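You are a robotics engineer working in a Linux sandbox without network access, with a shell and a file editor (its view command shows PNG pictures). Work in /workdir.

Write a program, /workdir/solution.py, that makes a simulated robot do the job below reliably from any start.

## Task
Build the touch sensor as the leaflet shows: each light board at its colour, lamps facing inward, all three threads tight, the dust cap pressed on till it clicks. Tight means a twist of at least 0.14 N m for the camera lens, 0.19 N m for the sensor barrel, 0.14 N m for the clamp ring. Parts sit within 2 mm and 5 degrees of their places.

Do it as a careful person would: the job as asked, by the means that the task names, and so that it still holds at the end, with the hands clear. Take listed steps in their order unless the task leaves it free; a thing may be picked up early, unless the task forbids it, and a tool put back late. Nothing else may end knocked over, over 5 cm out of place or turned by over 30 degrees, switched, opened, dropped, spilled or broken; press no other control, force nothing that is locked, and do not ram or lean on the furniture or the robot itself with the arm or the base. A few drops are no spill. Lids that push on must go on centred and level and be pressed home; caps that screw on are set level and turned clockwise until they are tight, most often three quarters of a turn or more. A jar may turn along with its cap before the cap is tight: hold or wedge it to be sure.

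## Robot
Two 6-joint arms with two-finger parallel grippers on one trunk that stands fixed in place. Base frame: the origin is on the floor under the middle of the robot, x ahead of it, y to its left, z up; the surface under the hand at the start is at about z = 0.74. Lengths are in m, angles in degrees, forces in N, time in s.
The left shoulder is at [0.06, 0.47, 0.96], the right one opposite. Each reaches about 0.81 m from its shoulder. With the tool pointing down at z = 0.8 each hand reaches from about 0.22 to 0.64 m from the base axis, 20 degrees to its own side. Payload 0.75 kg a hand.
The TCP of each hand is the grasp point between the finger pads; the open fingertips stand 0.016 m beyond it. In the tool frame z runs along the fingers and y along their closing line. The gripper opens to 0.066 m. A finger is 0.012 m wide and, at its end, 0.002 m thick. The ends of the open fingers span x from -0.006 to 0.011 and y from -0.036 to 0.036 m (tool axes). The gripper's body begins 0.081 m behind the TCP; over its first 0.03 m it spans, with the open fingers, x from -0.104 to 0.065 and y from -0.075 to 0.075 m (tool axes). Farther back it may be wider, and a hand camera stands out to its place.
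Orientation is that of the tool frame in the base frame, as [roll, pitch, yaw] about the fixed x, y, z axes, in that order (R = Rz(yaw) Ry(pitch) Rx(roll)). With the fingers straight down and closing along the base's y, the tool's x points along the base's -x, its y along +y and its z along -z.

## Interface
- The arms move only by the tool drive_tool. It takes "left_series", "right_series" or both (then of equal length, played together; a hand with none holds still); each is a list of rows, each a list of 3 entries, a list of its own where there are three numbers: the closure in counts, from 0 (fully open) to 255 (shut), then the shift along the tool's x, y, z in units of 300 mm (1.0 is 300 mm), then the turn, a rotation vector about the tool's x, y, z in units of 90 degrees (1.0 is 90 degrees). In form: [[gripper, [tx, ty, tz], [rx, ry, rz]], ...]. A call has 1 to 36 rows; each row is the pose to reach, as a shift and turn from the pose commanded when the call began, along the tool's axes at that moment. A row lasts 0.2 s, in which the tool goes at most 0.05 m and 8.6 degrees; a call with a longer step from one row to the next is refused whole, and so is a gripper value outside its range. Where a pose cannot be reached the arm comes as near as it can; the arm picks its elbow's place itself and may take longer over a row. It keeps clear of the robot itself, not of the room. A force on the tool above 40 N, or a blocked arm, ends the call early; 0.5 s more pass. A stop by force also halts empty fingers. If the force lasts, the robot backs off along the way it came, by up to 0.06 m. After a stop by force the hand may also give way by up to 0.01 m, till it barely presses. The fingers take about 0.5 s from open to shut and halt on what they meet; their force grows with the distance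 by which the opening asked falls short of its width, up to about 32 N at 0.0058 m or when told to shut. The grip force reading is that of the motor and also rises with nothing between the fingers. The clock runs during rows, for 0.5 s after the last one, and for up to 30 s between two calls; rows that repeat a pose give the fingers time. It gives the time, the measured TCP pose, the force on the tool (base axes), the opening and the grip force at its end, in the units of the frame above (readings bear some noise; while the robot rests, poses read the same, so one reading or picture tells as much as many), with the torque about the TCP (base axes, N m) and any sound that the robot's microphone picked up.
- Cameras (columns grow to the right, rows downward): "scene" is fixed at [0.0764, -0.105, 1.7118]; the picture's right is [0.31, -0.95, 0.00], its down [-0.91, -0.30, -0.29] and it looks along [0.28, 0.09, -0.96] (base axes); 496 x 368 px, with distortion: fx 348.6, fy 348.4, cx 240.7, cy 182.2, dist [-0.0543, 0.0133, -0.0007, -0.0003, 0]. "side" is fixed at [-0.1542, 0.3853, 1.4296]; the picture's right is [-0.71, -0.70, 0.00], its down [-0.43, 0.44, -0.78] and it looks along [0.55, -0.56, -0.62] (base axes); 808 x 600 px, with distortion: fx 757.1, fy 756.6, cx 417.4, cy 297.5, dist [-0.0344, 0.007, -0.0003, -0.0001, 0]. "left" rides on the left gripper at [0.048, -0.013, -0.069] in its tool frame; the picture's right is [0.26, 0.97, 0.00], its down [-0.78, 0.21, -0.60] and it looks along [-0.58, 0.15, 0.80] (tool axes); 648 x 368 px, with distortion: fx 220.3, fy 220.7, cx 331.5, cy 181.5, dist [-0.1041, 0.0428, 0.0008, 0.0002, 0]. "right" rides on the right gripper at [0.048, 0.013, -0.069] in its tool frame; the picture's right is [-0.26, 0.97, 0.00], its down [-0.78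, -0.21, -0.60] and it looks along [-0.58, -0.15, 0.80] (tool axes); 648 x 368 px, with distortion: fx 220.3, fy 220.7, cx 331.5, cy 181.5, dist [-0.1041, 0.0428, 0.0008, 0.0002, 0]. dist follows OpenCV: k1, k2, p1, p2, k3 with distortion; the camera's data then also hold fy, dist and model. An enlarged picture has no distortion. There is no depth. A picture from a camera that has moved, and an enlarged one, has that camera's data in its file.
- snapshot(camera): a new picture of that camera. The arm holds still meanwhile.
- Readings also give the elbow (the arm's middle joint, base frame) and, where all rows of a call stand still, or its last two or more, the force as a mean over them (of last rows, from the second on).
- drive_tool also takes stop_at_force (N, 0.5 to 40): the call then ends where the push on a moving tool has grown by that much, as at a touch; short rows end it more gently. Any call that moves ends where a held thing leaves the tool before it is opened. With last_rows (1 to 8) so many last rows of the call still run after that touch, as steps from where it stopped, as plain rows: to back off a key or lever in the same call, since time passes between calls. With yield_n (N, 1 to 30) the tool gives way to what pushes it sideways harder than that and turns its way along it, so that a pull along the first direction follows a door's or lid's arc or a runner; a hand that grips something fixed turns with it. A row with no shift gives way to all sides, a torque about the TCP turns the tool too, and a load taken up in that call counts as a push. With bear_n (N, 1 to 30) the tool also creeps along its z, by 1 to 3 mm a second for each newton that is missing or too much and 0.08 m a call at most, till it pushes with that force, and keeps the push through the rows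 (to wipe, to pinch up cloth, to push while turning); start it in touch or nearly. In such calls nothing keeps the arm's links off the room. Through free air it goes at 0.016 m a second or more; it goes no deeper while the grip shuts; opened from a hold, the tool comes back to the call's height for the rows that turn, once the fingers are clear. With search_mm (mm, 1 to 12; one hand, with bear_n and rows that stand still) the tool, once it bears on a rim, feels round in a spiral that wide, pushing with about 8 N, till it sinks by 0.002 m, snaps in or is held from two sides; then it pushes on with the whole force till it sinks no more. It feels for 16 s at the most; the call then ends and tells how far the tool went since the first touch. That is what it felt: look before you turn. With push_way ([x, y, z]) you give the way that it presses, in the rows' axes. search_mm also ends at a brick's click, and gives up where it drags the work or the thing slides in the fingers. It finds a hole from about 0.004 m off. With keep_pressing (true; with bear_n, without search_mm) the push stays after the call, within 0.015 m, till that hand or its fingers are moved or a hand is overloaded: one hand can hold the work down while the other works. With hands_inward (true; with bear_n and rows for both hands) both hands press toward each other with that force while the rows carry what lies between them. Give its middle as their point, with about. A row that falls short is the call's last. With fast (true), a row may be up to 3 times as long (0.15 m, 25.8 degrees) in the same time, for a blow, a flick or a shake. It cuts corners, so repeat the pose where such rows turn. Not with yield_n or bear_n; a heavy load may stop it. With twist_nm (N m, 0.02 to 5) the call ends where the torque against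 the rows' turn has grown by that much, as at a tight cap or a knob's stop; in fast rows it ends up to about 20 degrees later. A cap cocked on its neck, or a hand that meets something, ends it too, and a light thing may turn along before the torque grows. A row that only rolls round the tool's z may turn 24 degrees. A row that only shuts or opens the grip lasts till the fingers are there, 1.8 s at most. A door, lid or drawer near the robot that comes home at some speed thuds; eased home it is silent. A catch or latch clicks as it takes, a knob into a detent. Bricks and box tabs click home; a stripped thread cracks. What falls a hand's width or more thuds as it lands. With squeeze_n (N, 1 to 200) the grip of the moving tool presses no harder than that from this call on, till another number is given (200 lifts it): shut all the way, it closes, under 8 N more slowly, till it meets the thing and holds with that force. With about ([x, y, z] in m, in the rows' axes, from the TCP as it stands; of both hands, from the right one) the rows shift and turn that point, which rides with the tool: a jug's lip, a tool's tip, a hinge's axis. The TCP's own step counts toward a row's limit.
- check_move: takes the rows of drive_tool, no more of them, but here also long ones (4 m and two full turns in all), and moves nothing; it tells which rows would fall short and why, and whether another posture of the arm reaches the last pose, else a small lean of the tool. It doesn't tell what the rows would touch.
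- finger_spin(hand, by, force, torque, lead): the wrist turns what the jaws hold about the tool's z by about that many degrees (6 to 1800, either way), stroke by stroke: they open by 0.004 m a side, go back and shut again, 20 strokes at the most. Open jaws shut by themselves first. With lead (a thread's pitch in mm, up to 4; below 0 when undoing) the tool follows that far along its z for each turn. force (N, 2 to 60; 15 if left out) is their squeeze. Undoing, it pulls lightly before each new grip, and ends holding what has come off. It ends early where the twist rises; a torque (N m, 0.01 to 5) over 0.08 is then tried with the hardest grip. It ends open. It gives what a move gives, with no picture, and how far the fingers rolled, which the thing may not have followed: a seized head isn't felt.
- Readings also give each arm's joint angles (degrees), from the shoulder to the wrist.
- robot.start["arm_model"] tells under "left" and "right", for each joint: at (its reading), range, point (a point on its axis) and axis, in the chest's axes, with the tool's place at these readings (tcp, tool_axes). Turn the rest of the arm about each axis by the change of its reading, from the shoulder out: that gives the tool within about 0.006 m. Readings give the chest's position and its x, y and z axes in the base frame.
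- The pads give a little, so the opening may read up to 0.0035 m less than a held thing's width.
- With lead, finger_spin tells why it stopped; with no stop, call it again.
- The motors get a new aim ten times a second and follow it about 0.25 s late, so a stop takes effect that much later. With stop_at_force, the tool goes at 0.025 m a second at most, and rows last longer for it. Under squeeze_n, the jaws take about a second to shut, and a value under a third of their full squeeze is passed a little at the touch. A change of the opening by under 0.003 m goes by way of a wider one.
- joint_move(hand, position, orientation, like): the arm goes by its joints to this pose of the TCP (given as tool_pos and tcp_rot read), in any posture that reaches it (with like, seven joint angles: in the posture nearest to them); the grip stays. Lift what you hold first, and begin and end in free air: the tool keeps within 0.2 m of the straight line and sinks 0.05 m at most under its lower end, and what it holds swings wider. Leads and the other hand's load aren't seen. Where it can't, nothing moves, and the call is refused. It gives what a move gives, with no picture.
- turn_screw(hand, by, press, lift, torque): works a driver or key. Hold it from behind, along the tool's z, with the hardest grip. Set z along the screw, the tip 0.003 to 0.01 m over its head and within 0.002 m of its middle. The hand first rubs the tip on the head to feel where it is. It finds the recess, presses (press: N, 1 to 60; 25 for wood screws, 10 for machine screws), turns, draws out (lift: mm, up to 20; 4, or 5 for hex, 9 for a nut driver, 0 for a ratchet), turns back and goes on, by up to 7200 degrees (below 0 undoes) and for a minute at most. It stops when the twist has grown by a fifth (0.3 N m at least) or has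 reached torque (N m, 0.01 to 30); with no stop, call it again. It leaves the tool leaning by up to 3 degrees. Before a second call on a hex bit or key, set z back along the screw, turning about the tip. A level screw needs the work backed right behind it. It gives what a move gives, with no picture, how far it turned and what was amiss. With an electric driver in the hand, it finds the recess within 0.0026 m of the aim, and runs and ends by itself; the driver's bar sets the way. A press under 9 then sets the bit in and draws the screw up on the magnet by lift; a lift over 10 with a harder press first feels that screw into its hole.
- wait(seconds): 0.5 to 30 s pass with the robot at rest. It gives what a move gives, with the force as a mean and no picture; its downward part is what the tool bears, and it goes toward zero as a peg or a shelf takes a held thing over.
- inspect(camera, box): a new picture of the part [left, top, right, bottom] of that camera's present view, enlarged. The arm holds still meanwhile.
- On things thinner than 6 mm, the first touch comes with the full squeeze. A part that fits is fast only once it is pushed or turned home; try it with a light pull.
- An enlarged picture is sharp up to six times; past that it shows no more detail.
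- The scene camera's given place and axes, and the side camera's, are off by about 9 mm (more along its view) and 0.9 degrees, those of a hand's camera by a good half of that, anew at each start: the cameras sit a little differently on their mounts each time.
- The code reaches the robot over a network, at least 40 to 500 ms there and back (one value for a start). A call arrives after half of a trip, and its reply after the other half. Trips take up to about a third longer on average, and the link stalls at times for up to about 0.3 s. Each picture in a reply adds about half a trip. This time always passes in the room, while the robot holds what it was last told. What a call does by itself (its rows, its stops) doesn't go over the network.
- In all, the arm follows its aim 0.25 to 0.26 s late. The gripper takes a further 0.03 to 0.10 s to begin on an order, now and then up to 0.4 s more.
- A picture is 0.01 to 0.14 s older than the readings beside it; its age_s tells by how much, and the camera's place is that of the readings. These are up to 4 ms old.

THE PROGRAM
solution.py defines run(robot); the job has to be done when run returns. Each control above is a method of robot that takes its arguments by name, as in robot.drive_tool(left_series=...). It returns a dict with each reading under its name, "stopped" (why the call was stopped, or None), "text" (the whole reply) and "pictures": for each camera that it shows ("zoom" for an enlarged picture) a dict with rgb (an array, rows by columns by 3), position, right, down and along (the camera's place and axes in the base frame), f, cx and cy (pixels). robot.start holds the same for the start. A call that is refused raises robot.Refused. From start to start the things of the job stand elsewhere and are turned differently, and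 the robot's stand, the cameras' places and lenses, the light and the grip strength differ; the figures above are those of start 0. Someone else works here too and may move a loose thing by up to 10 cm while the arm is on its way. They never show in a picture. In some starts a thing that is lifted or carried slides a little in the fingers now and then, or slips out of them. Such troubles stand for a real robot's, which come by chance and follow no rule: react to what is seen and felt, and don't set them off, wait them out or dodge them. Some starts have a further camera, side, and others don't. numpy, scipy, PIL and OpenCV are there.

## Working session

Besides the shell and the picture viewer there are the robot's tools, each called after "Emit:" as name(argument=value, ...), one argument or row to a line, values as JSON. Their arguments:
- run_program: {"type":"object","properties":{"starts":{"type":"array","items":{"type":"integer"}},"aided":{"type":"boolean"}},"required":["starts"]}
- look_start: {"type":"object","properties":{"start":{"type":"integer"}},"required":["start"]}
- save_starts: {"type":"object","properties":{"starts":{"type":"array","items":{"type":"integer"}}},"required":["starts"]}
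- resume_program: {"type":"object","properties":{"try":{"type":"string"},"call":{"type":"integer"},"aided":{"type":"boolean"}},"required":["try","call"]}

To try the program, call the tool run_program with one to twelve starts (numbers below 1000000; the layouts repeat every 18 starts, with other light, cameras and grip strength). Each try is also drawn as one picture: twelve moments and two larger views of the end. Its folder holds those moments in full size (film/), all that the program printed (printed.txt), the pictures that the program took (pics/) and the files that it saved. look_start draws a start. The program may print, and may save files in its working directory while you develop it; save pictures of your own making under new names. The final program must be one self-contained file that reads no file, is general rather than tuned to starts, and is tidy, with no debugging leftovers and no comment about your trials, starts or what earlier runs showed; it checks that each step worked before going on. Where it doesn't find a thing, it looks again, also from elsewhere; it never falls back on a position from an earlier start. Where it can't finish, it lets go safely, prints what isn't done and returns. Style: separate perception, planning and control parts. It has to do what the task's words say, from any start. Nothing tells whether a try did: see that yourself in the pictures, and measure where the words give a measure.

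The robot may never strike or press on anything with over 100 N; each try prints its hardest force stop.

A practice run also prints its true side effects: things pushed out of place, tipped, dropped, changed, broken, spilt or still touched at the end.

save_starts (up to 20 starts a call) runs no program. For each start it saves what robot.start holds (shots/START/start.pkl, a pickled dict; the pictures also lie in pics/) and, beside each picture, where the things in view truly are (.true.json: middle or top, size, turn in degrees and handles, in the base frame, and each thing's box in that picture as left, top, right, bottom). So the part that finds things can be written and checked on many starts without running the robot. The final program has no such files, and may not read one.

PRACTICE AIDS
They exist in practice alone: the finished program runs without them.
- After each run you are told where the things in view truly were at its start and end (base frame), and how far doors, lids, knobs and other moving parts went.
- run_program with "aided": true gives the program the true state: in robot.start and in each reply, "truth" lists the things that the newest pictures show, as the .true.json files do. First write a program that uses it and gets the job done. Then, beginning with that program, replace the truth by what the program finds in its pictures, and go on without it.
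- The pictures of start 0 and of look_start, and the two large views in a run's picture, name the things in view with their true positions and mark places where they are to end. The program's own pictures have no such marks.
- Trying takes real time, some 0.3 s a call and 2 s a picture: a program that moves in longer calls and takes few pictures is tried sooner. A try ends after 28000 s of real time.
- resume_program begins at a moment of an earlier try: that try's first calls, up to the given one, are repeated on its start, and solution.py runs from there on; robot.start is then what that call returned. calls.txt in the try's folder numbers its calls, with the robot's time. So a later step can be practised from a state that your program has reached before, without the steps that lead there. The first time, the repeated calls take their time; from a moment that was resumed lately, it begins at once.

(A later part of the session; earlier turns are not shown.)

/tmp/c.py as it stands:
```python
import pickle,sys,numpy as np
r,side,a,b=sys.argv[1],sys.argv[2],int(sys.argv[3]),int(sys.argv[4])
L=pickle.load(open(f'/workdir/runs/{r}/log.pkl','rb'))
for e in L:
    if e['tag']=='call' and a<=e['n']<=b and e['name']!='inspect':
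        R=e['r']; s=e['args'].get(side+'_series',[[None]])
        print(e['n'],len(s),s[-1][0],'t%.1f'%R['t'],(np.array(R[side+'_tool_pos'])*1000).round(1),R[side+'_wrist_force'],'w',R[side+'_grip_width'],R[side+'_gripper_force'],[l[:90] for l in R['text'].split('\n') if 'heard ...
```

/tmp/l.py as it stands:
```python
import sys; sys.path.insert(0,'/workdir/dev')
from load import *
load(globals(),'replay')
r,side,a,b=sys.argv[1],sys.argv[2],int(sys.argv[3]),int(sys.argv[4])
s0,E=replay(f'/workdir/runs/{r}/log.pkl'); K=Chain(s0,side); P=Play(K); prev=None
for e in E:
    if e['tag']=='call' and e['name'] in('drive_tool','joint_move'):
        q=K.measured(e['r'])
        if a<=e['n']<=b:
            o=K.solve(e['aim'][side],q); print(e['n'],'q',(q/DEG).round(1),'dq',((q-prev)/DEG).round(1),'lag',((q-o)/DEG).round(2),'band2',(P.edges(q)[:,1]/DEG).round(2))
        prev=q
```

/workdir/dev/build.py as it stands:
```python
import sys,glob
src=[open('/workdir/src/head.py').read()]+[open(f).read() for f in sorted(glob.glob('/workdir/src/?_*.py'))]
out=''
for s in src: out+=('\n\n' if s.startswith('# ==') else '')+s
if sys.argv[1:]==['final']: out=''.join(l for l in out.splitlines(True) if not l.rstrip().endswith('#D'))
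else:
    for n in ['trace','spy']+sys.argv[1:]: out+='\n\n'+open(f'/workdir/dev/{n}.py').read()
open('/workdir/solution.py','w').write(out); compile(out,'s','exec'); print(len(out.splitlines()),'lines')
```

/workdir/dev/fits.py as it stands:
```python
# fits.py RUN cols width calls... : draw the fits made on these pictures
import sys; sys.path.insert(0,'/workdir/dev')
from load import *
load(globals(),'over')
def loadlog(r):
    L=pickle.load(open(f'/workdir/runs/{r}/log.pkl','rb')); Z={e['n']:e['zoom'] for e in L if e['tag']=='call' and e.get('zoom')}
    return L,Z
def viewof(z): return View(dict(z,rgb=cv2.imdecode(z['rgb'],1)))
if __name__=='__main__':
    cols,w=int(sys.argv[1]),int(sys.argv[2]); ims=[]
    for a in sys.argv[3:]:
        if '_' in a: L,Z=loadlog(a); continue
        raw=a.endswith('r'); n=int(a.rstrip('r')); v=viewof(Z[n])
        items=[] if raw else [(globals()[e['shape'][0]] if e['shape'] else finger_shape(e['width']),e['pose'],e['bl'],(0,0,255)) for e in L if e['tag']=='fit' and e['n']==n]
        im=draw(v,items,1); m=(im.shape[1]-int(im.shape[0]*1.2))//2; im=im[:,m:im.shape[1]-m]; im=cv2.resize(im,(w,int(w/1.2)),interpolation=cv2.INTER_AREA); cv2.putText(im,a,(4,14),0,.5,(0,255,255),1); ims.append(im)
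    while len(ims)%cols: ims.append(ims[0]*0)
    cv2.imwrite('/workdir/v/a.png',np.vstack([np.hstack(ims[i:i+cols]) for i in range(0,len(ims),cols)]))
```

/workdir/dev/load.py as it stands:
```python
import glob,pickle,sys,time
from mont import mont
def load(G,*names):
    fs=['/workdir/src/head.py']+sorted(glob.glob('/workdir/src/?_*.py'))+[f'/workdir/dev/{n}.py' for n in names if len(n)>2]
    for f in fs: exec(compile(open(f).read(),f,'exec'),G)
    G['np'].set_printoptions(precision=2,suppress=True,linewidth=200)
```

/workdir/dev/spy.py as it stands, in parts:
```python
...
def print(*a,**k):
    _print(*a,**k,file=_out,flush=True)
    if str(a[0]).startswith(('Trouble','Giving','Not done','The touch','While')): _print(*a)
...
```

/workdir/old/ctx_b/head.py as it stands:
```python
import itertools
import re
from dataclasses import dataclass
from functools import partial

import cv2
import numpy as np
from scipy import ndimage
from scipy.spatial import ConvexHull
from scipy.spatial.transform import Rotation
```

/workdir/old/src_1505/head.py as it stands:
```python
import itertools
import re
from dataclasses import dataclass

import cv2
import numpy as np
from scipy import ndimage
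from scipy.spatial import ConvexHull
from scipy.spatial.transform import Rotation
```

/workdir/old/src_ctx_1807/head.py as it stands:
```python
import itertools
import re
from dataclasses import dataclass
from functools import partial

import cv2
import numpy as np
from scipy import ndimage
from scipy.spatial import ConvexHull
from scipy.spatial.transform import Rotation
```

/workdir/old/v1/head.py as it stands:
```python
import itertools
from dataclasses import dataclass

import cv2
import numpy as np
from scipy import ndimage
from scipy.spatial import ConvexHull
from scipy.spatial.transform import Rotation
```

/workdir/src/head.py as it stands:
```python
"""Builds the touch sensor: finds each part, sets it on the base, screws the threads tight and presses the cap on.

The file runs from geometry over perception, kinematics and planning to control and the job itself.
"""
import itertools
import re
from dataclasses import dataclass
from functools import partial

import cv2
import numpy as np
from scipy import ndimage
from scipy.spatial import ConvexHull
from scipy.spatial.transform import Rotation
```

Emit:
run_program(
  starts=[54,55,56,58,60,62,63,64,67,69,70,71],
)

```text
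start 54: the program ran to its end; ended at 1330 s after 706 calls; force stops 0; side effects: none; picture: runs/051_start54/film.png
truly, at the start (base frame, m): camera module middle [0.388, 0.206, 0.751], turned 84.0 degrees; diffuser ring middle [0.431, -0.028, 0.746], turned 125.0 degrees; red light board middle [0.392, 0.052, 0.76], turned -90.0 degrees; green light board middle [0.392, 0.148, 0.76], turned -90.0 degrees; blue light board middle [0.392, 0.1, 0.76], turned -90.0 degrees; clear window middle [0.569, -0.029, 0.746], turned 2.0 degrees; gel dome middle [0.313, -0.251, 0.749], turned 27.0 degrees; camera lens middle [0.381, -0.262, 0.746], turned -161.0 degrees; sensor barrel middle [0.461, 0.134, 0.761], turned 140.0 degrees; clamp ring middle [0.415, -0.098, 0.749], turned -83.0 degrees; dust cap middle [0.462, -0.182, 0.749], turned 97.0 degrees; tennis ball middle [0.573, 0.205, 0.777], turned -90.0 degrees; orange lead middle [0.396, 0.35, 0.743]; orange plug middle [0.494, 0.308, 0.746], turned -90.0 degrees; orange plug middle [0.494, 0.392, 0.746], turned -90.0 degrees
truly, at the end (base frame, m): camera module middle [0.498, -0.05, 0.769], turned 90.0 degrees; diffuser ring middle [0.498, -0.051, 0.782], turned 158.0 degrees; red light board middle [0.515, -0.05, 0.772], turned -90.0 degrees; green light board middle [0.49, -0.035, 0.772], turned 29.0 degrees; blue light board middle [0.489, -0.064, 0.772], turned 150.0 degrees; clear window middle [0.498, -0.05, 0.798], turned 71.0 degrees; gel dome middle [0.498, -0.049, 0.814], turned -107.0 degrees; camera lens middle [0.498, -0.05, 0.782], turned 82.0 degrees; sensor barrel middle [0.498, -0.05, 0.777], turned -131.0 degrees; clamp ring middle [0.498, -0.05, 0.801], turned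 32.0 degrees; dust cap middle [0.498, -0.05, 0.819], turned -20.0 degrees; green lead middle [0.396, 0.493, 0.743]; white plug middle [0.494, 0.595, 0.746], turned -90.0 degrees; green plug middle [0.495, 0.535, 0.747], turned -90.0 degrees; green plug middle [0.495, 0.451, 0.747], turned -90.0 degrees; white cloth tray middle [0.558, -0.475, 0.757], turned -90.0 degrees
The touch sensor is built.

start 55: the program ran to its end; ended at 1273 s after 615 calls; force stops 0; side effects: none; picture: runs/051_start55/film.png
truly, at the start (base frame, m): camera module middle [0.559, -0.191, 0.751], turned 113.0 degrees; diffuser ring middle [0.38, 0.115, 0.746], turned -96.0 degrees; red light board middle [0.342, 0.002, 0.76], turned -90.0 degrees; green light board middle [0.342, 0.098, 0.76], turned -90.0 degrees; blue light board middle [0.342, 0.05, 0.76], turned -90.0 degrees; clear window middle [0.365, -0.06, 0.746], turned 83.0 degrees; gel dome middle [0.499, -0.298, 0.749], turned -117.0 degrees; camera lens middle [0.342, -0.34, 0.746], turned 59.0 degrees; sensor barrel middle [0.458, -0.012, 0.761], turned 161.0 degrees; clamp ring middle [0.367, -0.19, 0.749], turned -82.0 degrees; dust cap middle [0.519, -0.118, 0.749], turned 176.0 degrees; white cloth tray middle [0.508, -0.525, 0.757], turned -90.0 degrees; tennis ball middle [0.523, 0.155, 0.777], turned -90.0 degrees; orange lead middle [0.346, 0.3, 0.743]; orange plug middle [0.444, 0.258, 0.746], turned -90.0 degrees; sensor leaflet middle [0.707, -0.079, 0.873], turned -87.0 degrees
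truly, at the end (base frame, m): camera module middle [0.448, -0.1, 0.769], turned 178.0 degrees; diffuser ring middle [0.448, -0.1, 0.782], turned 4.0 degrees; red light board middle [0.465, -0.1, 0.773], turned -90.0 degrees; green light board middle [0.439, -0.086, 0.772], turned 30.0 degrees; blue light board middle [0.439, -0.114, 0.773], turned 150.0 degrees; clear window middle [0.447, -0.1, 0.798], turned -14.0 degrees; gel dome middle [0.448, -0.1, 0.814], turned 152.0 degrees; camera lens middle [0.448, -0.1, 0.782], turned -57.0 degrees; sensor barrel middle [0.448, -0.1, 0.777], turned 117.0 degrees; clamp ring middle [0.448, -0.1, 0.801], turned 145.0 degrees; dust cap middle [0.448, -0.1, 0.819], turned -112.0 degrees; white plug middle [0.444, 0.545, 0.746], turned -90.0 degrees; green lead middle [0.346, 0.443, 0.743]; green plug middle [0.445, 0.485, 0.747], turned -90.0 degrees; white cloth tray middle [0.508, -0.525, 0.757], turned -90.0 degrees; green plug middle [0.445, 0.401, 0.747], turned -90.0 degrees
The touch sensor is built.

start 56: the program ran to its end; ended at 1638 s after 828 calls; force stops 2, the hardest at 40 N; side effects: none; picture: runs/051_start56/film.png
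truly, at the start (base frame, m): camera module middle [0.535, 0.13, 0.751], turned 159.0 degrees; diffuser ring middle [0.509, 0.005, 0.746], turned -34.0 degrees; red light board middle [0.342, 0.102, 0.76], turned -90.0 degrees; green light board middle [0.342, 0.198, 0.76], turned -90.0 degrees; blue light board middle [0.342, 0.15, 0.76], turned -90.0 degrees; clear window middle [0.469, 0.09, 0.746], turned 138.0 degrees; gel dome middle [0.35, -0.166, 0.749], turned -79.0 degrees; camera lens middle [0.357, -0.246, 0.746], turned 56.0 degrees; sensor barrel middle [0.415, 0.283, 0.761], turned 161.0 degrees; clamp ring middle [0.343, -0.08, 0.749], turned 136.0 degrees; dust cap middle [0.441, -0.187, 0.749], turned 31.0 degrees; tennis ball middle [0.523, 0.255, 0.777], turned -90.0 degrees; orange plug middle [0.444, 0.358, 0.746], turned -90.0 degrees; orange lead middle [0.346, 0.4, 0.743]; orange plug middle [0.444, 0.442, 0.746], turned -90.0 degrees
truly, at the end (base frame, m): camera module middle [0.448, 0.0, 0.769], turned 90.0 degrees; diffuser ring middle [0.449, 0.0, 0.782], turned -34.0 degrees; red light board middle [0.465, 0.0, 0.772], turned -90.0 degrees; green light board middle [0.44, 0.015, 0.772], turned 30.0 degrees; blue light board middle [0.44, -0.015, 0.772], turned 150.0 degrees; clear window middle [0.448, -0.001, 0.798], turned 174.0 degrees; gel dome middle [0.448, 0.0, 0.814], turned 76.0 degrees; camera lens middle [0.448, 0.0, 0.782], turned -117.0 degrees; sensor barrel middle [0.448, 0.0, 0.777], turned -52.0 degrees; clamp ring middle [0.448, 0.0, 0.801], turned 81.0 degrees; dust cap middle [0.448, 0.0, 0.819], turned 173.0 degrees; green lead middle [0.346, 0.543, 0.743]; green plug middle [0.445, 0.585, 0.747], turned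 -90.0 degrees; white plug middle [0.443, 0.645, 0.746], turned -90.0 degrees; green plug middle [0.445, 0.501, 0.747], turned -90.0 degrees; orange lead middle [0.346, 0.4, 0.743]
Trouble: the green light board is not on its seat.
Trouble: the sensor barrel is not seen in the fingers.
Trouble: the clear window has swung too far in the fingers.
Trouble: the clamp ring is not where it was.
The touch sensor is built.

start 58: the program ran to its end; ended at 1445 s after 873 calls; force stops 6, the hardest at 40 N; side effects: none; picture: runs/051_start58/film.png
truly, at the start (base frame, m): camera module middle [0.615, 0.112, 0.751], turned 30.0 degrees; diffuser ring middle [0.522, 0.096, 0.746], turned -144.0 degrees; red light board middle [0.442, 0.102, 0.76], turned -90.0 degrees; green light board middle [0.442, 0.198, 0.76], turned -90.0 degrees; blue light board middle [0.442, 0.15, 0.76], turned -90.0 degrees; clear window middle [0.399, -0.222, 0.746], turned 9.0 degrees; gel dome middle [0.583, -0.205, 0.749], turned -76.0 degrees; camera lens middle [0.549, 0.206, 0.746], turned -63.0 degrees; sensor barrel middle [0.372, 0.163, 0.761], turned -130.0 degrees; clamp ring middle [0.523, -0.089, 0.749], turned -50.0 degrees; dust cap middle [0.474, -0.2, 0.749], turned -40.0 degrees; orange lead middle [0.446, 0.4, 0.743]; tennis ball middle [0.623, 0.255, 0.777], turned -90.0 degrees; orange plug middle [0.544, 0.358, 0.746], turned -90.0 degrees; orange plug middle [0.544, 0.442, 0.746], turned -90.0 degrees; green plug middle [0.545, 0.501, 0.747], turned -90.0 degrees
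truly, at the end (base frame, m): camera module middle [0.548, 0.0, 0.769], turned 90.0 degrees; diffuser ring middle [0.549, -0.001, 0.782], turned -113.0 degrees; red light board middle [0.565, 0.0, 0.772], turned -90.0 degrees; green light board middle [0.539, 0.014, 0.772], turned 30.0 degrees; blue light board middle [0.54, -0.015, 0.772], turned 151.0 degrees; clear window middle [0.547, -0.001, 0.798], turned 161.0 degrees; gel dome middle [0.548, 0.0, 0.814], turned -122.0 degrees; camera lens middle [0.548, 0.0, 0.782], turned -121.0 degrees; sensor barrel middle [0.548, 0.0, 0.777], turned 4.0 degrees; clamp ring middle [0.548, 0.0, 0.801], turned -84.0 degrees; dust cap middle [0.548, 0.0, 0.819], turned -88.0 degrees; green lead middle [0.446, 0.543, 0.743]; green plug middle [0.545, 0.585, 0.747], turned -90.0 degrees; white plug middle [0.544, 0.645, 0.746], turned -90.0 degrees; orange lead middle [0.446, 0.4, 0.743]; green plug middle [0.545, 0.501, 0.747], turned -90.0 degrees
Trouble: the arm is stopped on its way: stopped in row 5 (left hand): the force on the tool passed its limit at 40 N (the readings are from after the stop); the commanded pose is now the measured one.
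Trouble: the red light board has swung too far in the fingers.
Trouble: the dust cap is not where it was.
The touch sensor is built.

start 60: the program ran to its end; ended at 1444 s after 842 calls; force stops 0; side effects: none; picture: runs/051_start60/film.png
truly, at the start (base frame, m): camera module middle [0.528, 0.352, 0.751], turned 167.0 degrees; diffuser ring middle [0.488, 0.286, 0.746], turned 74.0 degrees; red light board middle [0.442, 0.152, 0.76], turned -90.0 degrees; green light board middle [0.442, 0.248, 0.76], turned -90.0 degrees; blue light board middle [0.442, 0.2, 0.76], turned -90.0 degrees; clear window middle [0.396, -0.051, 0.746], turned 4.0 degrees; gel dome middle [0.489, -0.143, 0.749], turned -51.0 degrees; camera lens middle [0.398, 0.12, 0.746], turned 137.0 degrees; sensor barrel middle [0.537, 0.183, 0.761], turned -7.0 degrees; clamp ring middle [0.604, -0.033, 0.749], turned -21.0 degrees; dust cap middle [0.624, -0.13, 0.749], turned 126.0 degrees
truly, at the end (base frame, m): camera module middle [0.548, 0.05, 0.769], turned -90.0 degrees; diffuser ring middle [0.548, 0.05, 0.782], turned -177.0 degrees; red light board middle [0.565, 0.051, 0.772], turned -91.0 degrees; green light board middle [0.54, 0.065, 0.772], turned 29.0 degrees; blue light board middle [0.539, 0.036, 0.772], turned 149.0 degrees; clear window middle [0.548, 0.05, 0.798], turned 34.0 degrees; gel dome middle [0.548, 0.05, 0.814], turned -106.0 degrees; camera lens middle [0.548, 0.05, 0.782], turned -99.0 degrees; sensor barrel middle [0.548, 0.05, 0.777], turned 60.0 degrees; clamp ring middle [0.548, 0.05, 0.801], turned -19.0 degrees; dust cap middle [0.548, 0.05, 0.819], turned 134.0 degrees; green lead middle [0.446, 0.593, 0.743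]; orange lead middle [0.446, 0.45, 0.743]; green plug middle [0.545, 0.635, 0.747], turned -90.0 degrees; green plug middle [0.545, 0.551, 0.747], turned -90.0 degrees; white plug middle [0.543, 0.695, 0.746], turned -90.0 degrees
Trouble: the red light board is not on its seat.
The touch sensor is built.

start 62: the program ran to its end; ended at 918 s after 518 calls; force stops 0; side effects: none; picture: runs/051_start62/film.png
truly, at the start (base frame, m): camera module middle [0.35, -0.057, 0.751], turned 165.0 degrees; diffuser ring middle [0.586, -0.026, 0.746], turned 165.0 degrees; red light board middle [0.392, 0.102, 0.76], turned -90.0 degrees; green light board middle [0.392, 0.198, 0.76], turned -90.0 degrees; blue light board middle [0.392, 0.15, 0.76], turned -90.0 degrees; clear window middle [0.383, 0.044, 0.746], turned -87.0 degrees; gel dome middle [0.369, -0.238, 0.749], turned 180.0 degrees; camera lens middle [0.474, -0.229, 0.746], turned -177.0 degrees; sensor barrel middle [0.406, -0.152, 0.761], turned -76.0 degrees; clamp ring middle [0.55, 0.099, 0.749], turned -60.0 degrees; dust cap middle [0.521, -0.161, 0.749], turned 170.0 degrees; tennis ball middle [0.573, 0.255, 0.777], turned -90.0 degrees; orange plug middle [0.494, 0.358, 0.746], turned -90.0 degrees; orange lead middle [0.396, 0.4, 0.743]
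truly, at the end (base frame, m): camera module middle [0.498, 0.0, 0.769], turned -180.0 degrees; diffuser ring middle [0.498, -0.001, 0.782], turned 114.0 degrees; red light board middle [0.392, 0.102, 0.76], turned -90.0 degrees; green light board middle [0.392, 0.198, 0.76], turned -90.0 degrees; blue light board middle [0.447, 0.072, 0.748], turned -47.0 degrees; clear window middle [0.383, 0.044, 0.746], turned -87.0 degrees; gel dome middle [0.369, -0.238, 0.749], turned 180.0 degrees; camera lens middle [0.498, 0.0, 0.782], turned -21.0 degrees; sensor barrel middle [0.406, -0.152, 0.761], turned -76.0 degrees; clamp ring middle [0.55, 0.099, 0.749], turned -60.0 degrees; dust cap middle [0.521, -0.161, 0.749], turned 170.0 degrees; green lead middle [0.396, 0.543, 0.743]; green plug middle [0.495, 0.585, 0.747], turned -90.0 degrees; white plug middle [0.494, 0.645, 0.746], turned -90.0 degrees; green plug middle [0.495, 0.501, 0.747], turned -90.0 degrees; orange lead middle [0.396, 0.4, 0.743]
Trouble: the blue light board is not in the fingers.
Trouble: the blue light board is not found.
Trouble: the blue light board is not found.
Trouble: the blue light board is not found.
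Trouble: the blue light board is not found.
Trouble: the blue light board is not found.
Trouble: the blue light board is not found.
Trouble: the blue light board is not found.
Not done: place the blue light board; check the diffuser ring beside the blue light board; place the red light board; check the diffuser ring beside the red light board; place the green light board; check the diffuser ring beside the green light board; check the light boards; place the sensor barrel; tighten the sensor barrel; place the clear window; place the gel dome; place the clamp ring; tighten the clamp ring; place the dust cap; press the dust cap on; take the hands clear.

start 63: the program ran to its end; ended at 1148 s after 598 calls; force stops 1, the hardest at 40 N; side effects: none; picture: runs/051_start63/film.png
truly, at the start (base frame, m): camera module middle [0.402, 0.3, 0.751], turned 57.0 degrees; diffuser ring middle [0.503, -0.064, 0.746], turned 69.0 degrees; red light board middle [0.342, 0.202, 0.76], turned -90.0 degrees; green light board middle [0.342, 0.298, 0.76], turned -90.0 degrees; blue light board middle [0.342, 0.25, 0.76], turned -90.0 degrees; clear window middle [0.359, -0.002, 0.746], turned -160.0 degrees; gel dome middle [0.352, -0.09, 0.749], turned 13.0 degrees; camera lens middle [0.378, 0.101, 0.746], turned 98.0 degrees; sensor barrel middle [0.315, 0.113, 0.761], turned 177.0 degrees; clamp ring middle [0.484, 0.2, 0.749], turned 76.0 degrees; dust cap middle [0.435, -0.092, 0.749], turned -132.0 degrees; tennis ball middle [0.523, 0.355, 0.777], turned -90.0 degrees; orange plug middle [0.444, 0.458, 0.746], turned -90.0 degrees; orange lead middle [0.346, 0.5, 0.743]; orange plug middle [0.444, 0.542, 0.746], turned -90.0 degrees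; white cloth tray middle [0.508, -0.325, 0.757], turned -90.0 degrees
truly, at the end (base frame, m): camera module middle [0.448, 0.1, 0.769], turned -180.0 degrees; diffuser ring middle [0.448, 0.101, 0.782], turned -1.0 degrees; red light board middle [0.465, 0.1, 0.772], turned -90.0 degrees; green light board middle [0.44, 0.115, 0.773], turned 30.0 degrees; blue light board middle [0.44, 0.085, 0.772], turned 150.0 degrees; clear window middle [0.448, 0.1, 0.798], turned -146.0 degrees; gel dome middle [0.448, 0.1, 0.814], turned -2.0 degrees; camera lens middle [0.448, 0.1, 0.782], turned -115.0 degrees; sensor barrel middle [0.448, 0.1, 0.777], turned 106.0 degrees; clamp ring middle [0.448, 0.1, 0.801], turned -138.0 degrees; dust cap middle [0.448, 0.1, 0.819], turned 140.0 degrees; green lead middle [0.346, 0.643, 0.743]; orange lead middle [0.346, 0.5, 0.743]; green plug middle [0.445, 0.601, 0.747], turned -90.0 degrees; orange plug middle [0.444, 0.542, 0.746], turned -90.0 degrees; green plug middle [0.445, 0.685, 0.747], turned -90.0 degrees
The touch sensor is built.

start 64: the program ran to its end; ended at 1638 s after 798 calls; force stops 0; side effects: none; picture: runs/051_start64/film.png
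truly, at the start (base frame, m): camera module middle [0.569, 0.166, 0.751], turned -42.0 degrees; diffuser ring middle [0.558, 0.213, 0.746], turned 165.0 degrees; red light board middle [0.442, 0.152, 0.76], turned -90.0 degrees; green light board middle [0.442, 0.248, 0.76], turned -90.0 degrees; blue light board middle [0.442, 0.2, 0.76], turned -90.0 degrees; clear window middle [0.389, 0.218, 0.746], turned 24.0 degrees; gel dome middle [0.5, -0.119, 0.749], turned 177.0 degrees; camera lens middle [0.653, 0.165, 0.746], turned -101.0 degrees; sensor barrel middle [0.453, 0.338, 0.761], turned -147.0 degrees; clamp ring middle [0.449, 0.03, 0.749], turned -171.0 degrees; dust cap middle [0.649, -0.126, 0.749], turned -92.0 degrees; orange lead middle [0.446, 0.45, 0.743]; orange plug middle [0.544, 0.408, 0.746], turned -90.0 degrees; tennis ball middle [0.623, 0.305, 0.777], turned -90.0 degrees; orange plug middle [0.544, 0.492, 0.746], turned -90.0 degrees; green lead middle [0.446, 0.593, 0.743]
truly, at the end (base frame, m): camera module middle [0.548, 0.05, 0.769], turned 1.0 degrees; diffuser ring middle [0.548, 0.05, 0.782], turned 90.0 degrees; red light board middle [0.565, 0.05, 0.773], turned -89.0 degrees; green light board middle [0.539, 0.065, 0.772], turned 30.0 degrees; blue light board middle [0.54, 0.035, 0.772], turned 150.0 degrees; clear window middle [0.548, 0.05, 0.798], turned 162.0 degrees; gel dome middle [0.549, 0.05, 0.814], turned -117.0 degrees; camera lens middle [0.548, 0.05, 0.782], turned -114.0 degrees; sensor barrel middle [0.548, 0.05, 0.777], turned 51.0 degrees; clamp ring middle [0.548, 0.05, 0.801], turned 161.0 degrees; dust cap middle [0.548, 0.05, 0.819], turned -81.0 degrees; green lead middle [0.446, 0.593, 0.743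]; orange lead middle [0.446, 0.45, 0.743]; green plug middle [0.545, 0.635, 0.747], turned -90.0 degrees; green plug middle [0.545, 0.551, 0.747], turned -90.0 degrees; white plug middle [0.544, 0.695, 0.746], turned -90.0 degrees
Trouble: the camera module is not where it was.
The touch sensor is built.

start 67: the program ran to its end; ended at 1481 s after 761 calls; force stops 0; side effects: none; picture: runs/051_start67/film.png
truly, at the start (base frame, m): camera module middle [0.418, 0.291, 0.751], turned 172.0 degrees; diffuser ring middle [0.314, -0.003, 0.746], turned -42.0 degrees; red light board middle [0.342, 0.102, 0.76], turned -90.0 degrees; green light board middle [0.342, 0.198, 0.76], turned -90.0 degrees; blue light board middle [0.342, 0.15, 0.76], turned -90.0 degrees; clear window middle [0.519, -0.026, 0.746], turned -24.0 degrees; gel dome middle [0.454, -0.112, 0.749], turned 53.0 degrees; camera lens middle [0.348, -0.183, 0.746], turned 113.0 degrees; sensor barrel middle [0.412, 0.181, 0.761], turned 38.0 degrees; clamp ring middle [0.369, -0.117, 0.749], turned 113.0 degrees; dust cap middle [0.404, -0.198, 0.749], turned 5.0 degrees; tennis ball middle [0.523, 0.255, 0.777], turned -90.0 degrees; orange plug middle [0.444, 0.358, 0.746], turned -90.0 degrees; orange lead middle [0.346, 0.4, 0.743]; orange plug middle [0.444, 0.442, 0.746], turned -90.0 degrees; green plug middle [0.445, 0.501, 0.747], turned -90.0 degrees
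truly, at the end (base frame, m): camera module middle [0.448, 0.0, 0.769], turned 0.0 degrees; diffuser ring middle [0.449, 0.0, 0.782], turned 164.0 degrees; red light board middle [0.465, 0.0, 0.772], turned -90.0 degrees; green light board middle [0.44, 0.015, 0.773], turned 30.0 degrees; blue light board middle [0.439, -0.014, 0.772], turned 150.0 degrees; clear window middle [0.448, 0.0, 0.798], turned -82.0 degrees; gel dome middle [0.448, 0.001, 0.814], turned -33.0 degrees; camera lens middle [0.448, 0.0, 0.782], turned -69.0 degrees; sensor barrel middle [0.448, 0.0, 0.777], turned -116.0 degrees; clamp ring middle [0.448, 0.0, 0.801], turned -16.0 degrees; dust cap middle [0.448, 0.0, 0.819], turned 170.0 degrees; green lead middle [0.346, 0.543, 0.743]; green plug middle [0.445, 0.585, 0.747], turned -90.0 degrees; white plug middle [0.443, 0.645, 0.746], turned -90.0 degrees; green plug middle [0.445, 0.501, 0.747], turned -90.0 degrees; orange lead middle [0.346, 0.4, 0.743]
Trouble: the diffuser ring is not where it was.
Trouble: the red light board is not on its seat.
The touch sensor is built.

start 69: the program ran to its end; ended at 1523 s after 715 calls; force stops 0; side effects: none; picture: runs/051_start69/film.png
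truly, at the start (base frame, m): camera module middle [0.345, -0.118, 0.751], turned 123.0 degrees; diffuser ring middle [0.29, 0.017, 0.746], turned -93.0 degrees; red light board middle [0.342, 0.102, 0.76], turned -90.0 degrees; green light board middle [0.342, 0.198, 0.76], turned -90.0 degrees; blue light board middle [0.342, 0.15, 0.76], turned -90.0 degrees; clear window middle [0.362, -0.001, 0.746], turned 11.0 degrees; gel dome middle [0.373, -0.193, 0.749], turned 127.0 degrees; camera lens middle [0.331, -0.063, 0.746], turned -42.0 degrees; sensor barrel middle [0.342, 0.294, 0.761], turned -47.0 degrees; clamp ring middle [0.393, 0.097, 0.749], turned 174.0 degrees; dust cap middle [0.412, -0.096, 0.749], turned -173.0 degrees; tennis ball middle [0.523, 0.255, 0.777], turned -90.0 degrees; orange plug middle [0.444, 0.358, 0.746], turned -90.0 degrees; orange lead middle [0.346, 0.4, 0.743]; orange plug middle [0.444, 0.442, 0.746], turned -90.0 degrees; sensor leaflet middle [0.709, 0.006, 0.873], turned -98.0 degrees
truly, at the end (base frame, m): camera module middle [0.448, 0.0, 0.769], turned -90.0 degrees; diffuser ring middle [0.449, -0.001, 0.782], turned 165.0 degrees; red light board middle [0.465, 0.001, 0.773], turned -90.0 degrees; green light board middle [0.44, 0.015, 0.772], turned 30.0 degrees; blue light board middle [0.44, -0.015, 0.773], turned 150.0 degrees; clear window middle [0.447, 0.0, 0.798], turned 39.0 degrees; gel dome middle [0.448, 0.0, 0.814], turned -81.0 degrees; camera lens middle [0.448, 0.0, 0.782], turned -146.0 degrees; sensor barrel middle [0.448, 0.0, 0.777], turned 88.0 degrees; clamp ring middle [0.448, 0.0, 0.801], turned -76.0 degrees; dust cap middle [0.448, 0.0, 0.819], turned 84.0 degrees; green lead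 middle [0.346, 0.543, 0.743]; green plug middle [0.445, 0.585, 0.747], turned -90.0 degrees; white plug middle [0.443, 0.645, 0.746], turned -90.0 degrees; green plug middle [0.445, 0.501, 0.747], turned -90.0 degrees; orange lead middle [0.346, 0.4, 0.743]
Trouble: the diffuser ring is not seen upright.
The touch sensor is built.

start 70: the program ran to its end; ended at 1529 s after 757 calls; force stops 0; side effects: none; picture: runs/051_start70/film.png
truly, at the start (base frame, m): camera module middle [0.541, -0.106, 0.751], turned -141.0 degrees; diffuser ring middle [0.358, 0.043, 0.746], turned -58.0 degrees; red light board middle [0.342, 0.102, 0.76], turned -90.0 degrees; green light board middle [0.342, 0.198, 0.76], turned -90.0 degrees; blue light board middle [0.342, 0.15, 0.76], turned -90.0 degrees; clear window middle [0.53, -0.207, 0.746], turned -29.0 degrees; gel dome middle [0.392, 0.177, 0.749], turned 144.0 degrees; camera lens middle [0.413, -0.063, 0.746], turned 147.0 degrees; sensor barrel middle [0.461, 0.081, 0.761], turned 11.0 degrees; clamp ring middle [0.327, -0.128, 0.749], turned 46.0 degrees; dust cap middle [0.435, -0.115, 0.749], turned -176.0 degrees; tennis ball middle [0.523, 0.255, 0.777], turned -90.0 degrees; orange plug middle [0.444, 0.358, 0.746], turned -90.0 degrees; orange lead middle [0.346, 0.4, 0.743]; orange plug middle [0.444, 0.442, 0.746], turned -90.0 degrees; green plug middle [0.445, 0.501, 0.747], turned -90.0 degrees
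truly, at the end (base frame, m): camera module middle [0.448, 0.0, 0.769], turned -90.0 degrees; diffuser ring middle [0.449, 0.0, 0.782], turned 38.0 degrees; red light board middle [0.465, 0.0, 0.772], turned -90.0 degrees; green light board middle [0.44, 0.015, 0.772], turned 30.0 degrees; blue light board middle [0.44, -0.014, 0.772], turned 150.0 degrees; clear window middle [0.447, 0.0, 0.798], turned -83.0 degrees; gel dome middle [0.448, 0.0, 0.814], turned -76.0 degrees; camera lens middle [0.448, 0.0, 0.782], turned 122.0 degrees; sensor barrel middle [0.448, 0.0, 0.777], turned 49.0 degrees; clamp ring middle [0.448, 0.0, 0.801], turned -95.0 degrees; dust cap middle [0.448, 0.0, 0.819], turned 98.0 degrees; green lead middle [0.346, 0.543, 0.743]; green plug middle [0.445, 0.585, 0.747], turned -90.0 degrees; white plug middle [0.443, 0.645, 0.746], turned -90.0 degrees; green plug middle [0.445, 0.501, 0.747], turned -90.0 degrees; orange lead middle [0.346, 0.4, 0.743]
Trouble: the red light board is not on its seat.
The touch sensor is built.

start 71: the program ran to its end; ended at 721 s after 412 calls; force stops 0; side effects: none; picture: runs/051_start71/film.png
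truly, at the start (base frame, m): camera module middle [0.42, -0.082, 0.751], turned 21.0 degrees; diffuser ring middle [0.442, 0.227, 0.746], turned 12.0 degrees; red light board middle [0.342, 0.102, 0.76], turned -90.0 degrees; green light board middle [0.342, 0.198, 0.76], turned -90.0 degrees; blue light board middle [0.342, 0.15, 0.76], turned -90.0 degrees; clear window middle [0.306, 0.019, 0.746], turned -156.0 degrees; gel dome middle [0.318, -0.139, 0.749], turned -44.0 degrees; camera lens middle [0.515, -0.112, 0.746], turned -93.0 degrees; sensor barrel middle [0.519, 0.101, 0.761], turned -41.0 degrees; clamp ring middle [0.409, -0.208, 0.749], turned -150.0 degrees; dust cap middle [0.531, -0.161, 0.749], turned 179.0 degrees; tennis ball middle [0.523, 0.255, 0.777], turned -90.0 degrees; orange lead middle [0.346, 0.4, 0.743]; orange plug middle [0.444, 0.358, 0.746], turned -90.0 degrees
truly, at the end (base frame, m): camera module middle [0.451, 0.001, 0.773], turned 180.0 degrees; diffuser ring middle [0.457, 0.004, 0.785], turned -156.0 degrees; red light board middle [0.342, 0.102, 0.76], turned -90.0 degrees; green light board middle [0.342, 0.198, 0.76], turned -90.0 degrees; blue light board middle [0.44, -0.014, 0.773], turned 150.0 degrees; clear window middle [0.306, 0.019, 0.746], turned -156.0 degrees; gel dome middle [0.318, -0.139, 0.749], turned -44.0 degrees; camera lens middle [0.456, 0.004, 0.785], turned -74.0 degrees; sensor barrel middle [0.519, 0.101, 0.761], turned -41.0 degrees; clamp ring middle [0.409, -0.208, 0.749], turned -150.0 degrees; dust cap middle [0.531, -0.161, 0.749], turned 179.0 degrees; green lead middle [0.346, 0.543, 0.743]; green plug middle [0.445, 0.585, 0.747], turned -90.0 degrees; white plug middle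 [0.444, 0.645, 0.746], turned -90.0 degrees; green plug middle [0.445, 0.501, 0.747], turned -90.0 degrees; orange lead middle [0.346, 0.4, 0.743]
Trouble: the camera module is not where it was.
Trouble: the diffuser ring is not seen upright.
Trouble: the diffuser ring is not seen upright.
Trouble: the diffuser ring is not seen upright.
Trouble: the diffuser ring is not seen upright.
Trouble: the diffuser ring is not seen upright.
Trouble: the diffuser ring is not seen upright.
Trouble: the diffuser ring is not seen upright.
Trouble: the diffuser ring is not seen upright.
Not done: check the diffuser ring beside the blue light board; place the red light board; check the diffuser ring beside the red light board; place the green light board; check the diffuser ring beside the green light board; check the light boards; place the sensor barrel; tighten the sensor barrel; place the clear window; place the gel dome; place the clamp ring; tighten the clamp ring; place the dust cap; press the dust cap on; take the hands clear.
```

```bash
cd /workdir && for r in 050_start44 041_start30; do awk '/KEEP place the blue/,/INSPECT/' runs/$r/out.txt | grep -v "base 0" | cut -c1-140; done; python3 /tmp/c.py 050_start44 left 268 286; python3 /tmp/l.py 050_start44 left 272 282 | cut -c1-140; head -3 runs/051_start71/calls.txt; ls runs/051_start71 runs/051_start71/film; ls runs/051_start71/pics | wc -l
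```

```text
KEEP place the blue light board call 256
PLACE blue light board l-25 c5.5 az-90 lo25 ah4 dr4 t 560
  travel#257 right [ 0.7 -1.9  1.4][-0.3 -0.2  0.1] [-26.8 -13.8 112.4   3.   80.9  -9.7]
  travel#259 left [-0.6  0.  -0.3][-0.1  0.2  0.2] [ 50.8  47.2  68.6 -12.6  83.  -32.4]
   see#260 blue light board 0.72 80 [-1.2  1.7  0. ][-0.1 -0.3  0.1]
   see#261 blue light board 0.74 80 [-0.   0.1  0. ][0.1 0.2 0. ]
  at grip [-0.9  1.  -0.5][ 0.   0.2 -0.1]
  gripped 2.2 19.9
  travel#271 left [-0.8 -1.3 -0.6][-0.2  0.1  0.2] [  51.9   49.5   56.4  -11.4   50.3 -149.3]
   see#274 blue light board held 0.62 47 [ 0.4  0.2 -0.1][-0.3 -0.   0. ]
   sunk#275 to 43.4 [-1.3 -0.7 43. ][ 0.   0.2 -0.1]
   sunk#276 to 30.2 [ 0.3  0.7 31.1][-0.  -0.2  0.2]
   lined up#276 [0.2 0.7 5.4][-0.  -0.2  0.2]
   inside#277 [0.  0.7 0.2][ 0.1 -0.1  0.2]
   see#278 blue light board held 0.77 45 [0.9 0.  0.5][-0.2  2.   0.2]
   entered#278 [0.2 0.7 0.2][-1.  -1.8 -0.2]
   straighten [-0.7  0.8  4.3][ 2.1  1.6 -0.1]
   see#284 blue light board 0.70 86 [-0.2  0.2  1.1][ 0.2 -0.3 -1.3]
  INSPECT blue light board [-0.  -0.2  1.1][ 0.2  0.3 -1.3] TRUTH [489. -15.] z [18. 47.] yaw 149.0 tilt 0
KEEP place the blue light board call 295
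PLACE blue light board l-20 c5.1 az-90 lo25 ah4 dr4 t 540
  travel#296 right [ 0.7 -0.9  1.3][-0.2 -0.1  0.3] [-29.4 -11.1 110.    2.   80.6  -8.6]
  travel#298 left [-0.1 -0.1  0.7][-0.2  0.1 -0.1] [ 54.6  39.7  81.5 -13.2  76.9 -32.1]
   see#299 blue light board 0.64 82 [-1.1  1.9  1. ][2.  0.1 0.2]
   see#300 blue light board 0.68 82 [-0.   0.   0.1][-0.1 -0.  -0.1]
  at grip [ 0.3 -0.1 -0.3][-0.4  0.  -0.2]
  gripped 1.9 18.5
  travel#310 left [-0.5 -0.5 -1.2][-0.1  0.2  0. ] [  55.7   47.8   58.3  -12.6   58.4 -151. ]
   see#313 blue light board held 0.65 62 [-0.8 -0.1  0.3][-0.3 -2.9  0. ]
   sunk#314 to 43.8 [-1.  -2.5 44.9][-0.2  0.   0.2]
   sunk#315 to 30.2 [ 1.  -0.1 30.4][-0.  -0.   0.2]
   lined up#316 [-0.5  0.3  3.8][ 0.1  0.2 -0.2]
   inside#319 [-1.6  0.6 -1. ][ 0.2  0.3 -0.1]
   see#320 blue light board held 0.68 50 [ 1.3 -0.1  2.1][0.6 4.4 0.2]
   entered#320 [-1.5  0.8 -2.8][-1.4 -3.8 -0.2]
   straighten [-0.3  0.2  1.5][ 4.   2.3 -0.2]
   see#326 blue light board 0.67 87 [ 0.2 -0.3  0.6][ 0.3 -0.3 -0. ]
  INSPECT blue light board [0.2 0.3 0.6][ 0.1  0.4 -0. ] TRUTH [440. -15.] z [18. 47.] yaw 150.0 tilt 0
268 2 204 t595.4 [388.2 137.  782.8] [0.1, -0.1, 4.5] w 0.0132 0.0 
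269 1 255 t597.4 [388.3 137.7 781.9] [-10.9, 14.0, 3.9] w 0.0022 19.9 
270 9 255 t600.2 [389.2 135.3 805.6] [-0.2, -0.6, -8.6] w 0.0022 20.5 
271 29 255 t606.9 [476.4 -12.6 847.3] [2.6, -2.9, 4.9] w 0.002 19.8 
272 5 255 t609.0 [477. -11. 836.] [5.0, -7.5, 3.5] w 0.002 20.0 
275 9 255 t613.3 [476.9  -9.7 822.3] [2.3, -1.9, 4.2] w 0.002 20.1 
276 9 255 t616.2 [478.2  -8.2 810.3] [4.3, -4.8, 5.0] w 0.002 20.3 
277 6 255 t618.3 [478.1  -8.1 801.8] [1.6, -1.6, 4.0] w 0.0022 19.9 
279 2 255 t620.4 [478.   -8.2 801.4] [3.6, -4.8, -2.9] w 0.002 20.5 
280 1 228 t622.3 [477.3  -8.2 801.5] [-3.4, 4.7, -3.3] w 0.0067 0.0 
281 8 228 t624.8 [476.8  -8.3 820.4] [-1.1, 2.8, -8.5] w 0.0067 0.0 
282 1 0 t626.4 [477.9  -8.7 823.4] [12.0, -14.0, -4.4] w 0.0659 0.0 
272 q [  51.8   50.3   57.   -11.7   49.2 -149.2] dq [-0.1  0.8  0.5 -0.3 -1.1  0.1] lag [ 0.17  0.77 -0.19  0.26  0.43 -0.3 ] band2 [0.29 3
275 q [  51.8   51.2   58.1  -12.2   47.2 -148.6] dq [-0.   0.9  1.1 -0.5 -2.   0.6] lag [-0.05  0.49  0.15  0.48  0.27 -0.57] band2 [0.29 3
276 q [  51.7   52.    59.   -13.1   45.4 -147.5] dq [-0.1  0.9  0.9 -0.9 -1.9  1.1] lag [ 0.14  0.34  0.33 -0.05  0.09  0.06] band2 [0.28 3
277 q [  51.7   52.9   59.   -13.3   44.7 -147.2] dq [ 0.   0.8  0.  -0.2 -0.7  0.3] lag [ 0.11  0.33  0.28 -0.01  0.26  0.01] band2 [0.28 3
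279 q [  51.7   52.9   59.1  -13.3   44.6 -147.2] dq [ 0.   0.   0.  -0.  -0.1  0. ] lag [ 0.01  1.81  0.42  0.13 -0.05 -0.17] band2 [0.28 3
280 q [  51.7   52.9   59.1  -13.    44.7 -147.3] dq [ 0.  -0.   0.   0.3  0.2 -0.1] lag [ 0.01  1.77  0.42  0.4   0.11 -0.31] band2 [0.28 3
281 q [  51.8   51.2   58.5  -12.5   47.  -147.8] dq [ 0.  -1.7 -0.6  0.5  2.3 -0.5] lag [ 0.02  3.    0.69 -0.1  -0.01  0.33] band2 [0.28 3
282 q [  51.8   51.    58.4  -12.8   47.  -147.7] dq [ 0.  -0.2 -0.1 -0.3  0.   0.1] lag [ 0.03  2.8   0.58 -0.38  0.02  0.45] band2 [0.28 3
1 2.5 s joint_move
2 5.1 s joint_move
3 5.2 s inspect
runs/051_start71:
calls.txt
film
film.png
pics
printed.txt
solution.py

runs/051_start71/film:
00_0s.png
01_25s.png
02_70s.png
03_98s.png
04_124s.png
05_162s.png
06_226s.png
07_285s.png
08_359s.png
09_451s.png
10_619s.png
11_721s.png
276
```

```bash
cd /workdir && python3 dev/fits.py 3 480 050_start44 274r 278r 283r 041_start30 313r 320r 325r
```

```text
(no output)
```

View /workdir/v/a.png

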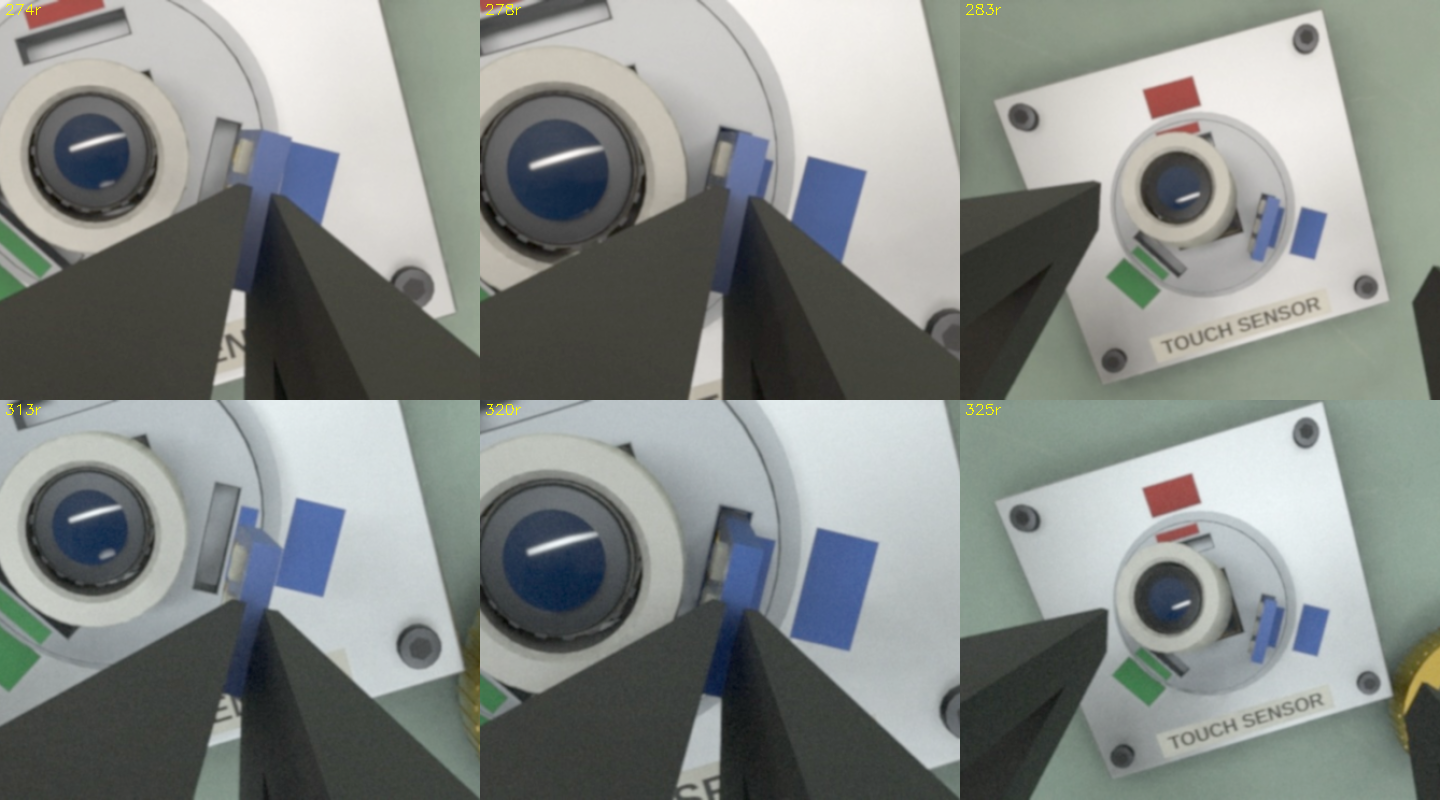

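```bash
cd /workdir && cat > dev/x_rel.py <<'E'
def go(robot):
    def show(tag):
        r=robot.inspect(camera='left',box=[200,60,460,320]); T=robot.truth
        _print(tag,[(n[:4],T[n]['centre'],T[n].get('tilt')) for n in ('diffuser ring','blue light board')])
    def move(rows):
        r=robot.drive_tool(left_series=rows); _print('  w',r['left_grip_width'],r['left_tool_pos'],r['t'])
    show('start')
    move([[228,[0,0,0],[0,0,0]]]); show('opened')
E
python3 dev/build.py x_rel; python3 - <<'E'
import pickle
L=pickle.load(open('/workdir/runs/050_start44/log.pkl','rb'))
for e in L:
    if e['tag']=='call' and e['n'] in (280,): print(e['args'],e['r']['text'][:600])
E
```

```text
2316 lines
{'left_series': [[228, [0.0, 0.0, 0.0], [0.0, 0.0, 0.0]]]} t: 622.3
left_tool_pos: [0.4773, -0.0082, 0.8015]
left_tcp_rot: [178.2, -25.5, -26.0]
left_wrist_force: [-3.4, 4.7, -3.3]
left_mean force: [-0.55, 1.48, -2.67]
left_ft_torque: [-0.37, -0.19, -0.08]
left_grip_width: 0.0067
left_gripper_force: 0.0
left_joint angles: [51.8, 52.9, 0.0, 59.1, -13.0, 44.7, -147.3]
left_elbow: [0.23, 0.254, 1.0938]
right_tool_pos: [0.3157, -0.588, 1.0217]
right_tcp_rot: [177.0, 1.0, 162.2]
right_wrist_force: [1.3, -1.3, -0.7]
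right_mean force: [2.15, -1.18, -0.44]
right_ft_torque: [0.0, 0.0, 0.03]
right_grip_width: 0.0655
right_gripper_force: 0.1
right_joint angles: 
```

Emit:
resume_program(
  try="050_start44",
  call=279,
  aided=true,
)

```text
start 44: the program ran to its end; ended at 624 s after 3 calls; force stops 0; side effects: none; picture: runs/052_start44/film.png
truly, at the start (base frame, m): camera module middle [0.35, -0.057, 0.751], turned 165.0 degrees; diffuser ring middle [0.586, -0.026, 0.746], turned 165.0 degrees; red light board middle [0.392, 0.102, 0.76], turned -90.0 degrees; green light board middle [0.392, 0.198, 0.76], turned -90.0 degrees; blue light board middle [0.392, 0.15, 0.76], turned -90.0 degrees; clear window middle [0.383, 0.044, 0.746], turned -87.0 degrees; gel dome middle [0.369, -0.238, 0.749], turned 180.0 degrees; camera lens middle [0.474, -0.229, 0.746], turned -177.0 degrees; sensor barrel middle [0.406, -0.152, 0.761], turned -76.0 degrees; clamp ring middle [0.55, 0.099, 0.749], turned -60.0 degrees; dust cap middle [0.521, -0.161, 0.749], turned 170.0 degrees; white cloth tray middle [0.558, -0.425, 0.757], turned -90.0 degrees
truly, at the end (base frame, m): camera module middle [0.5, 0.0, 0.771], turned 90.0 degrees; diffuser ring middle [0.504, 0.001, 0.783], turned 149.0 degrees; red light board middle [0.392, 0.102, 0.76], turned -90.0 degrees; green light board middle [0.392, 0.198, 0.76], turned -90.0 degrees; blue light board middle [0.489, -0.015, 0.773], turned 149.0 degrees; clear window middle [0.383, 0.044, 0.746], turned -87.0 degrees; gel dome middle [0.369, -0.238, 0.749], turned 180.0 degrees; camera lens middle [0.503, 0.001, 0.784], turned -28.0 degrees; sensor barrel middle [0.406, -0.152, 0.761], turned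 -76.0 degrees; clamp ring middle [0.55, 0.099, 0.749], turned -60.0 degrees; dust cap middle [0.521, -0.161, 0.749], turned 170.0 degrees; sensor leaflet middle [0.766, 0.021, 0.873], turned -90.0 degrees; tennis ball middle [0.573, 0.255, 0.777], turned -90.0 degrees; orange plug middle [0.494, 0.358, 0.746], turned -90.0 degrees; white cloth tray middle [0.558, -0.425, 0.757], turned -90.0 degrees; orange lead middle [0.396, 0.4, 0.743]
start [('diff', [0.497, 0.001, 0.782], 0), ('blue', [0.489, -0.014, 0.776], 1)]
  w 0.0067 [0.4772, -0.008, 0.8016] 622.8
opened [('diff', [0.504, 0.001, 0.783], 15), ('blue', [0.489, -0.015, 0.773], 0)]
real 7 s, cpu 1 s, sim 623 s, 3 calls
```

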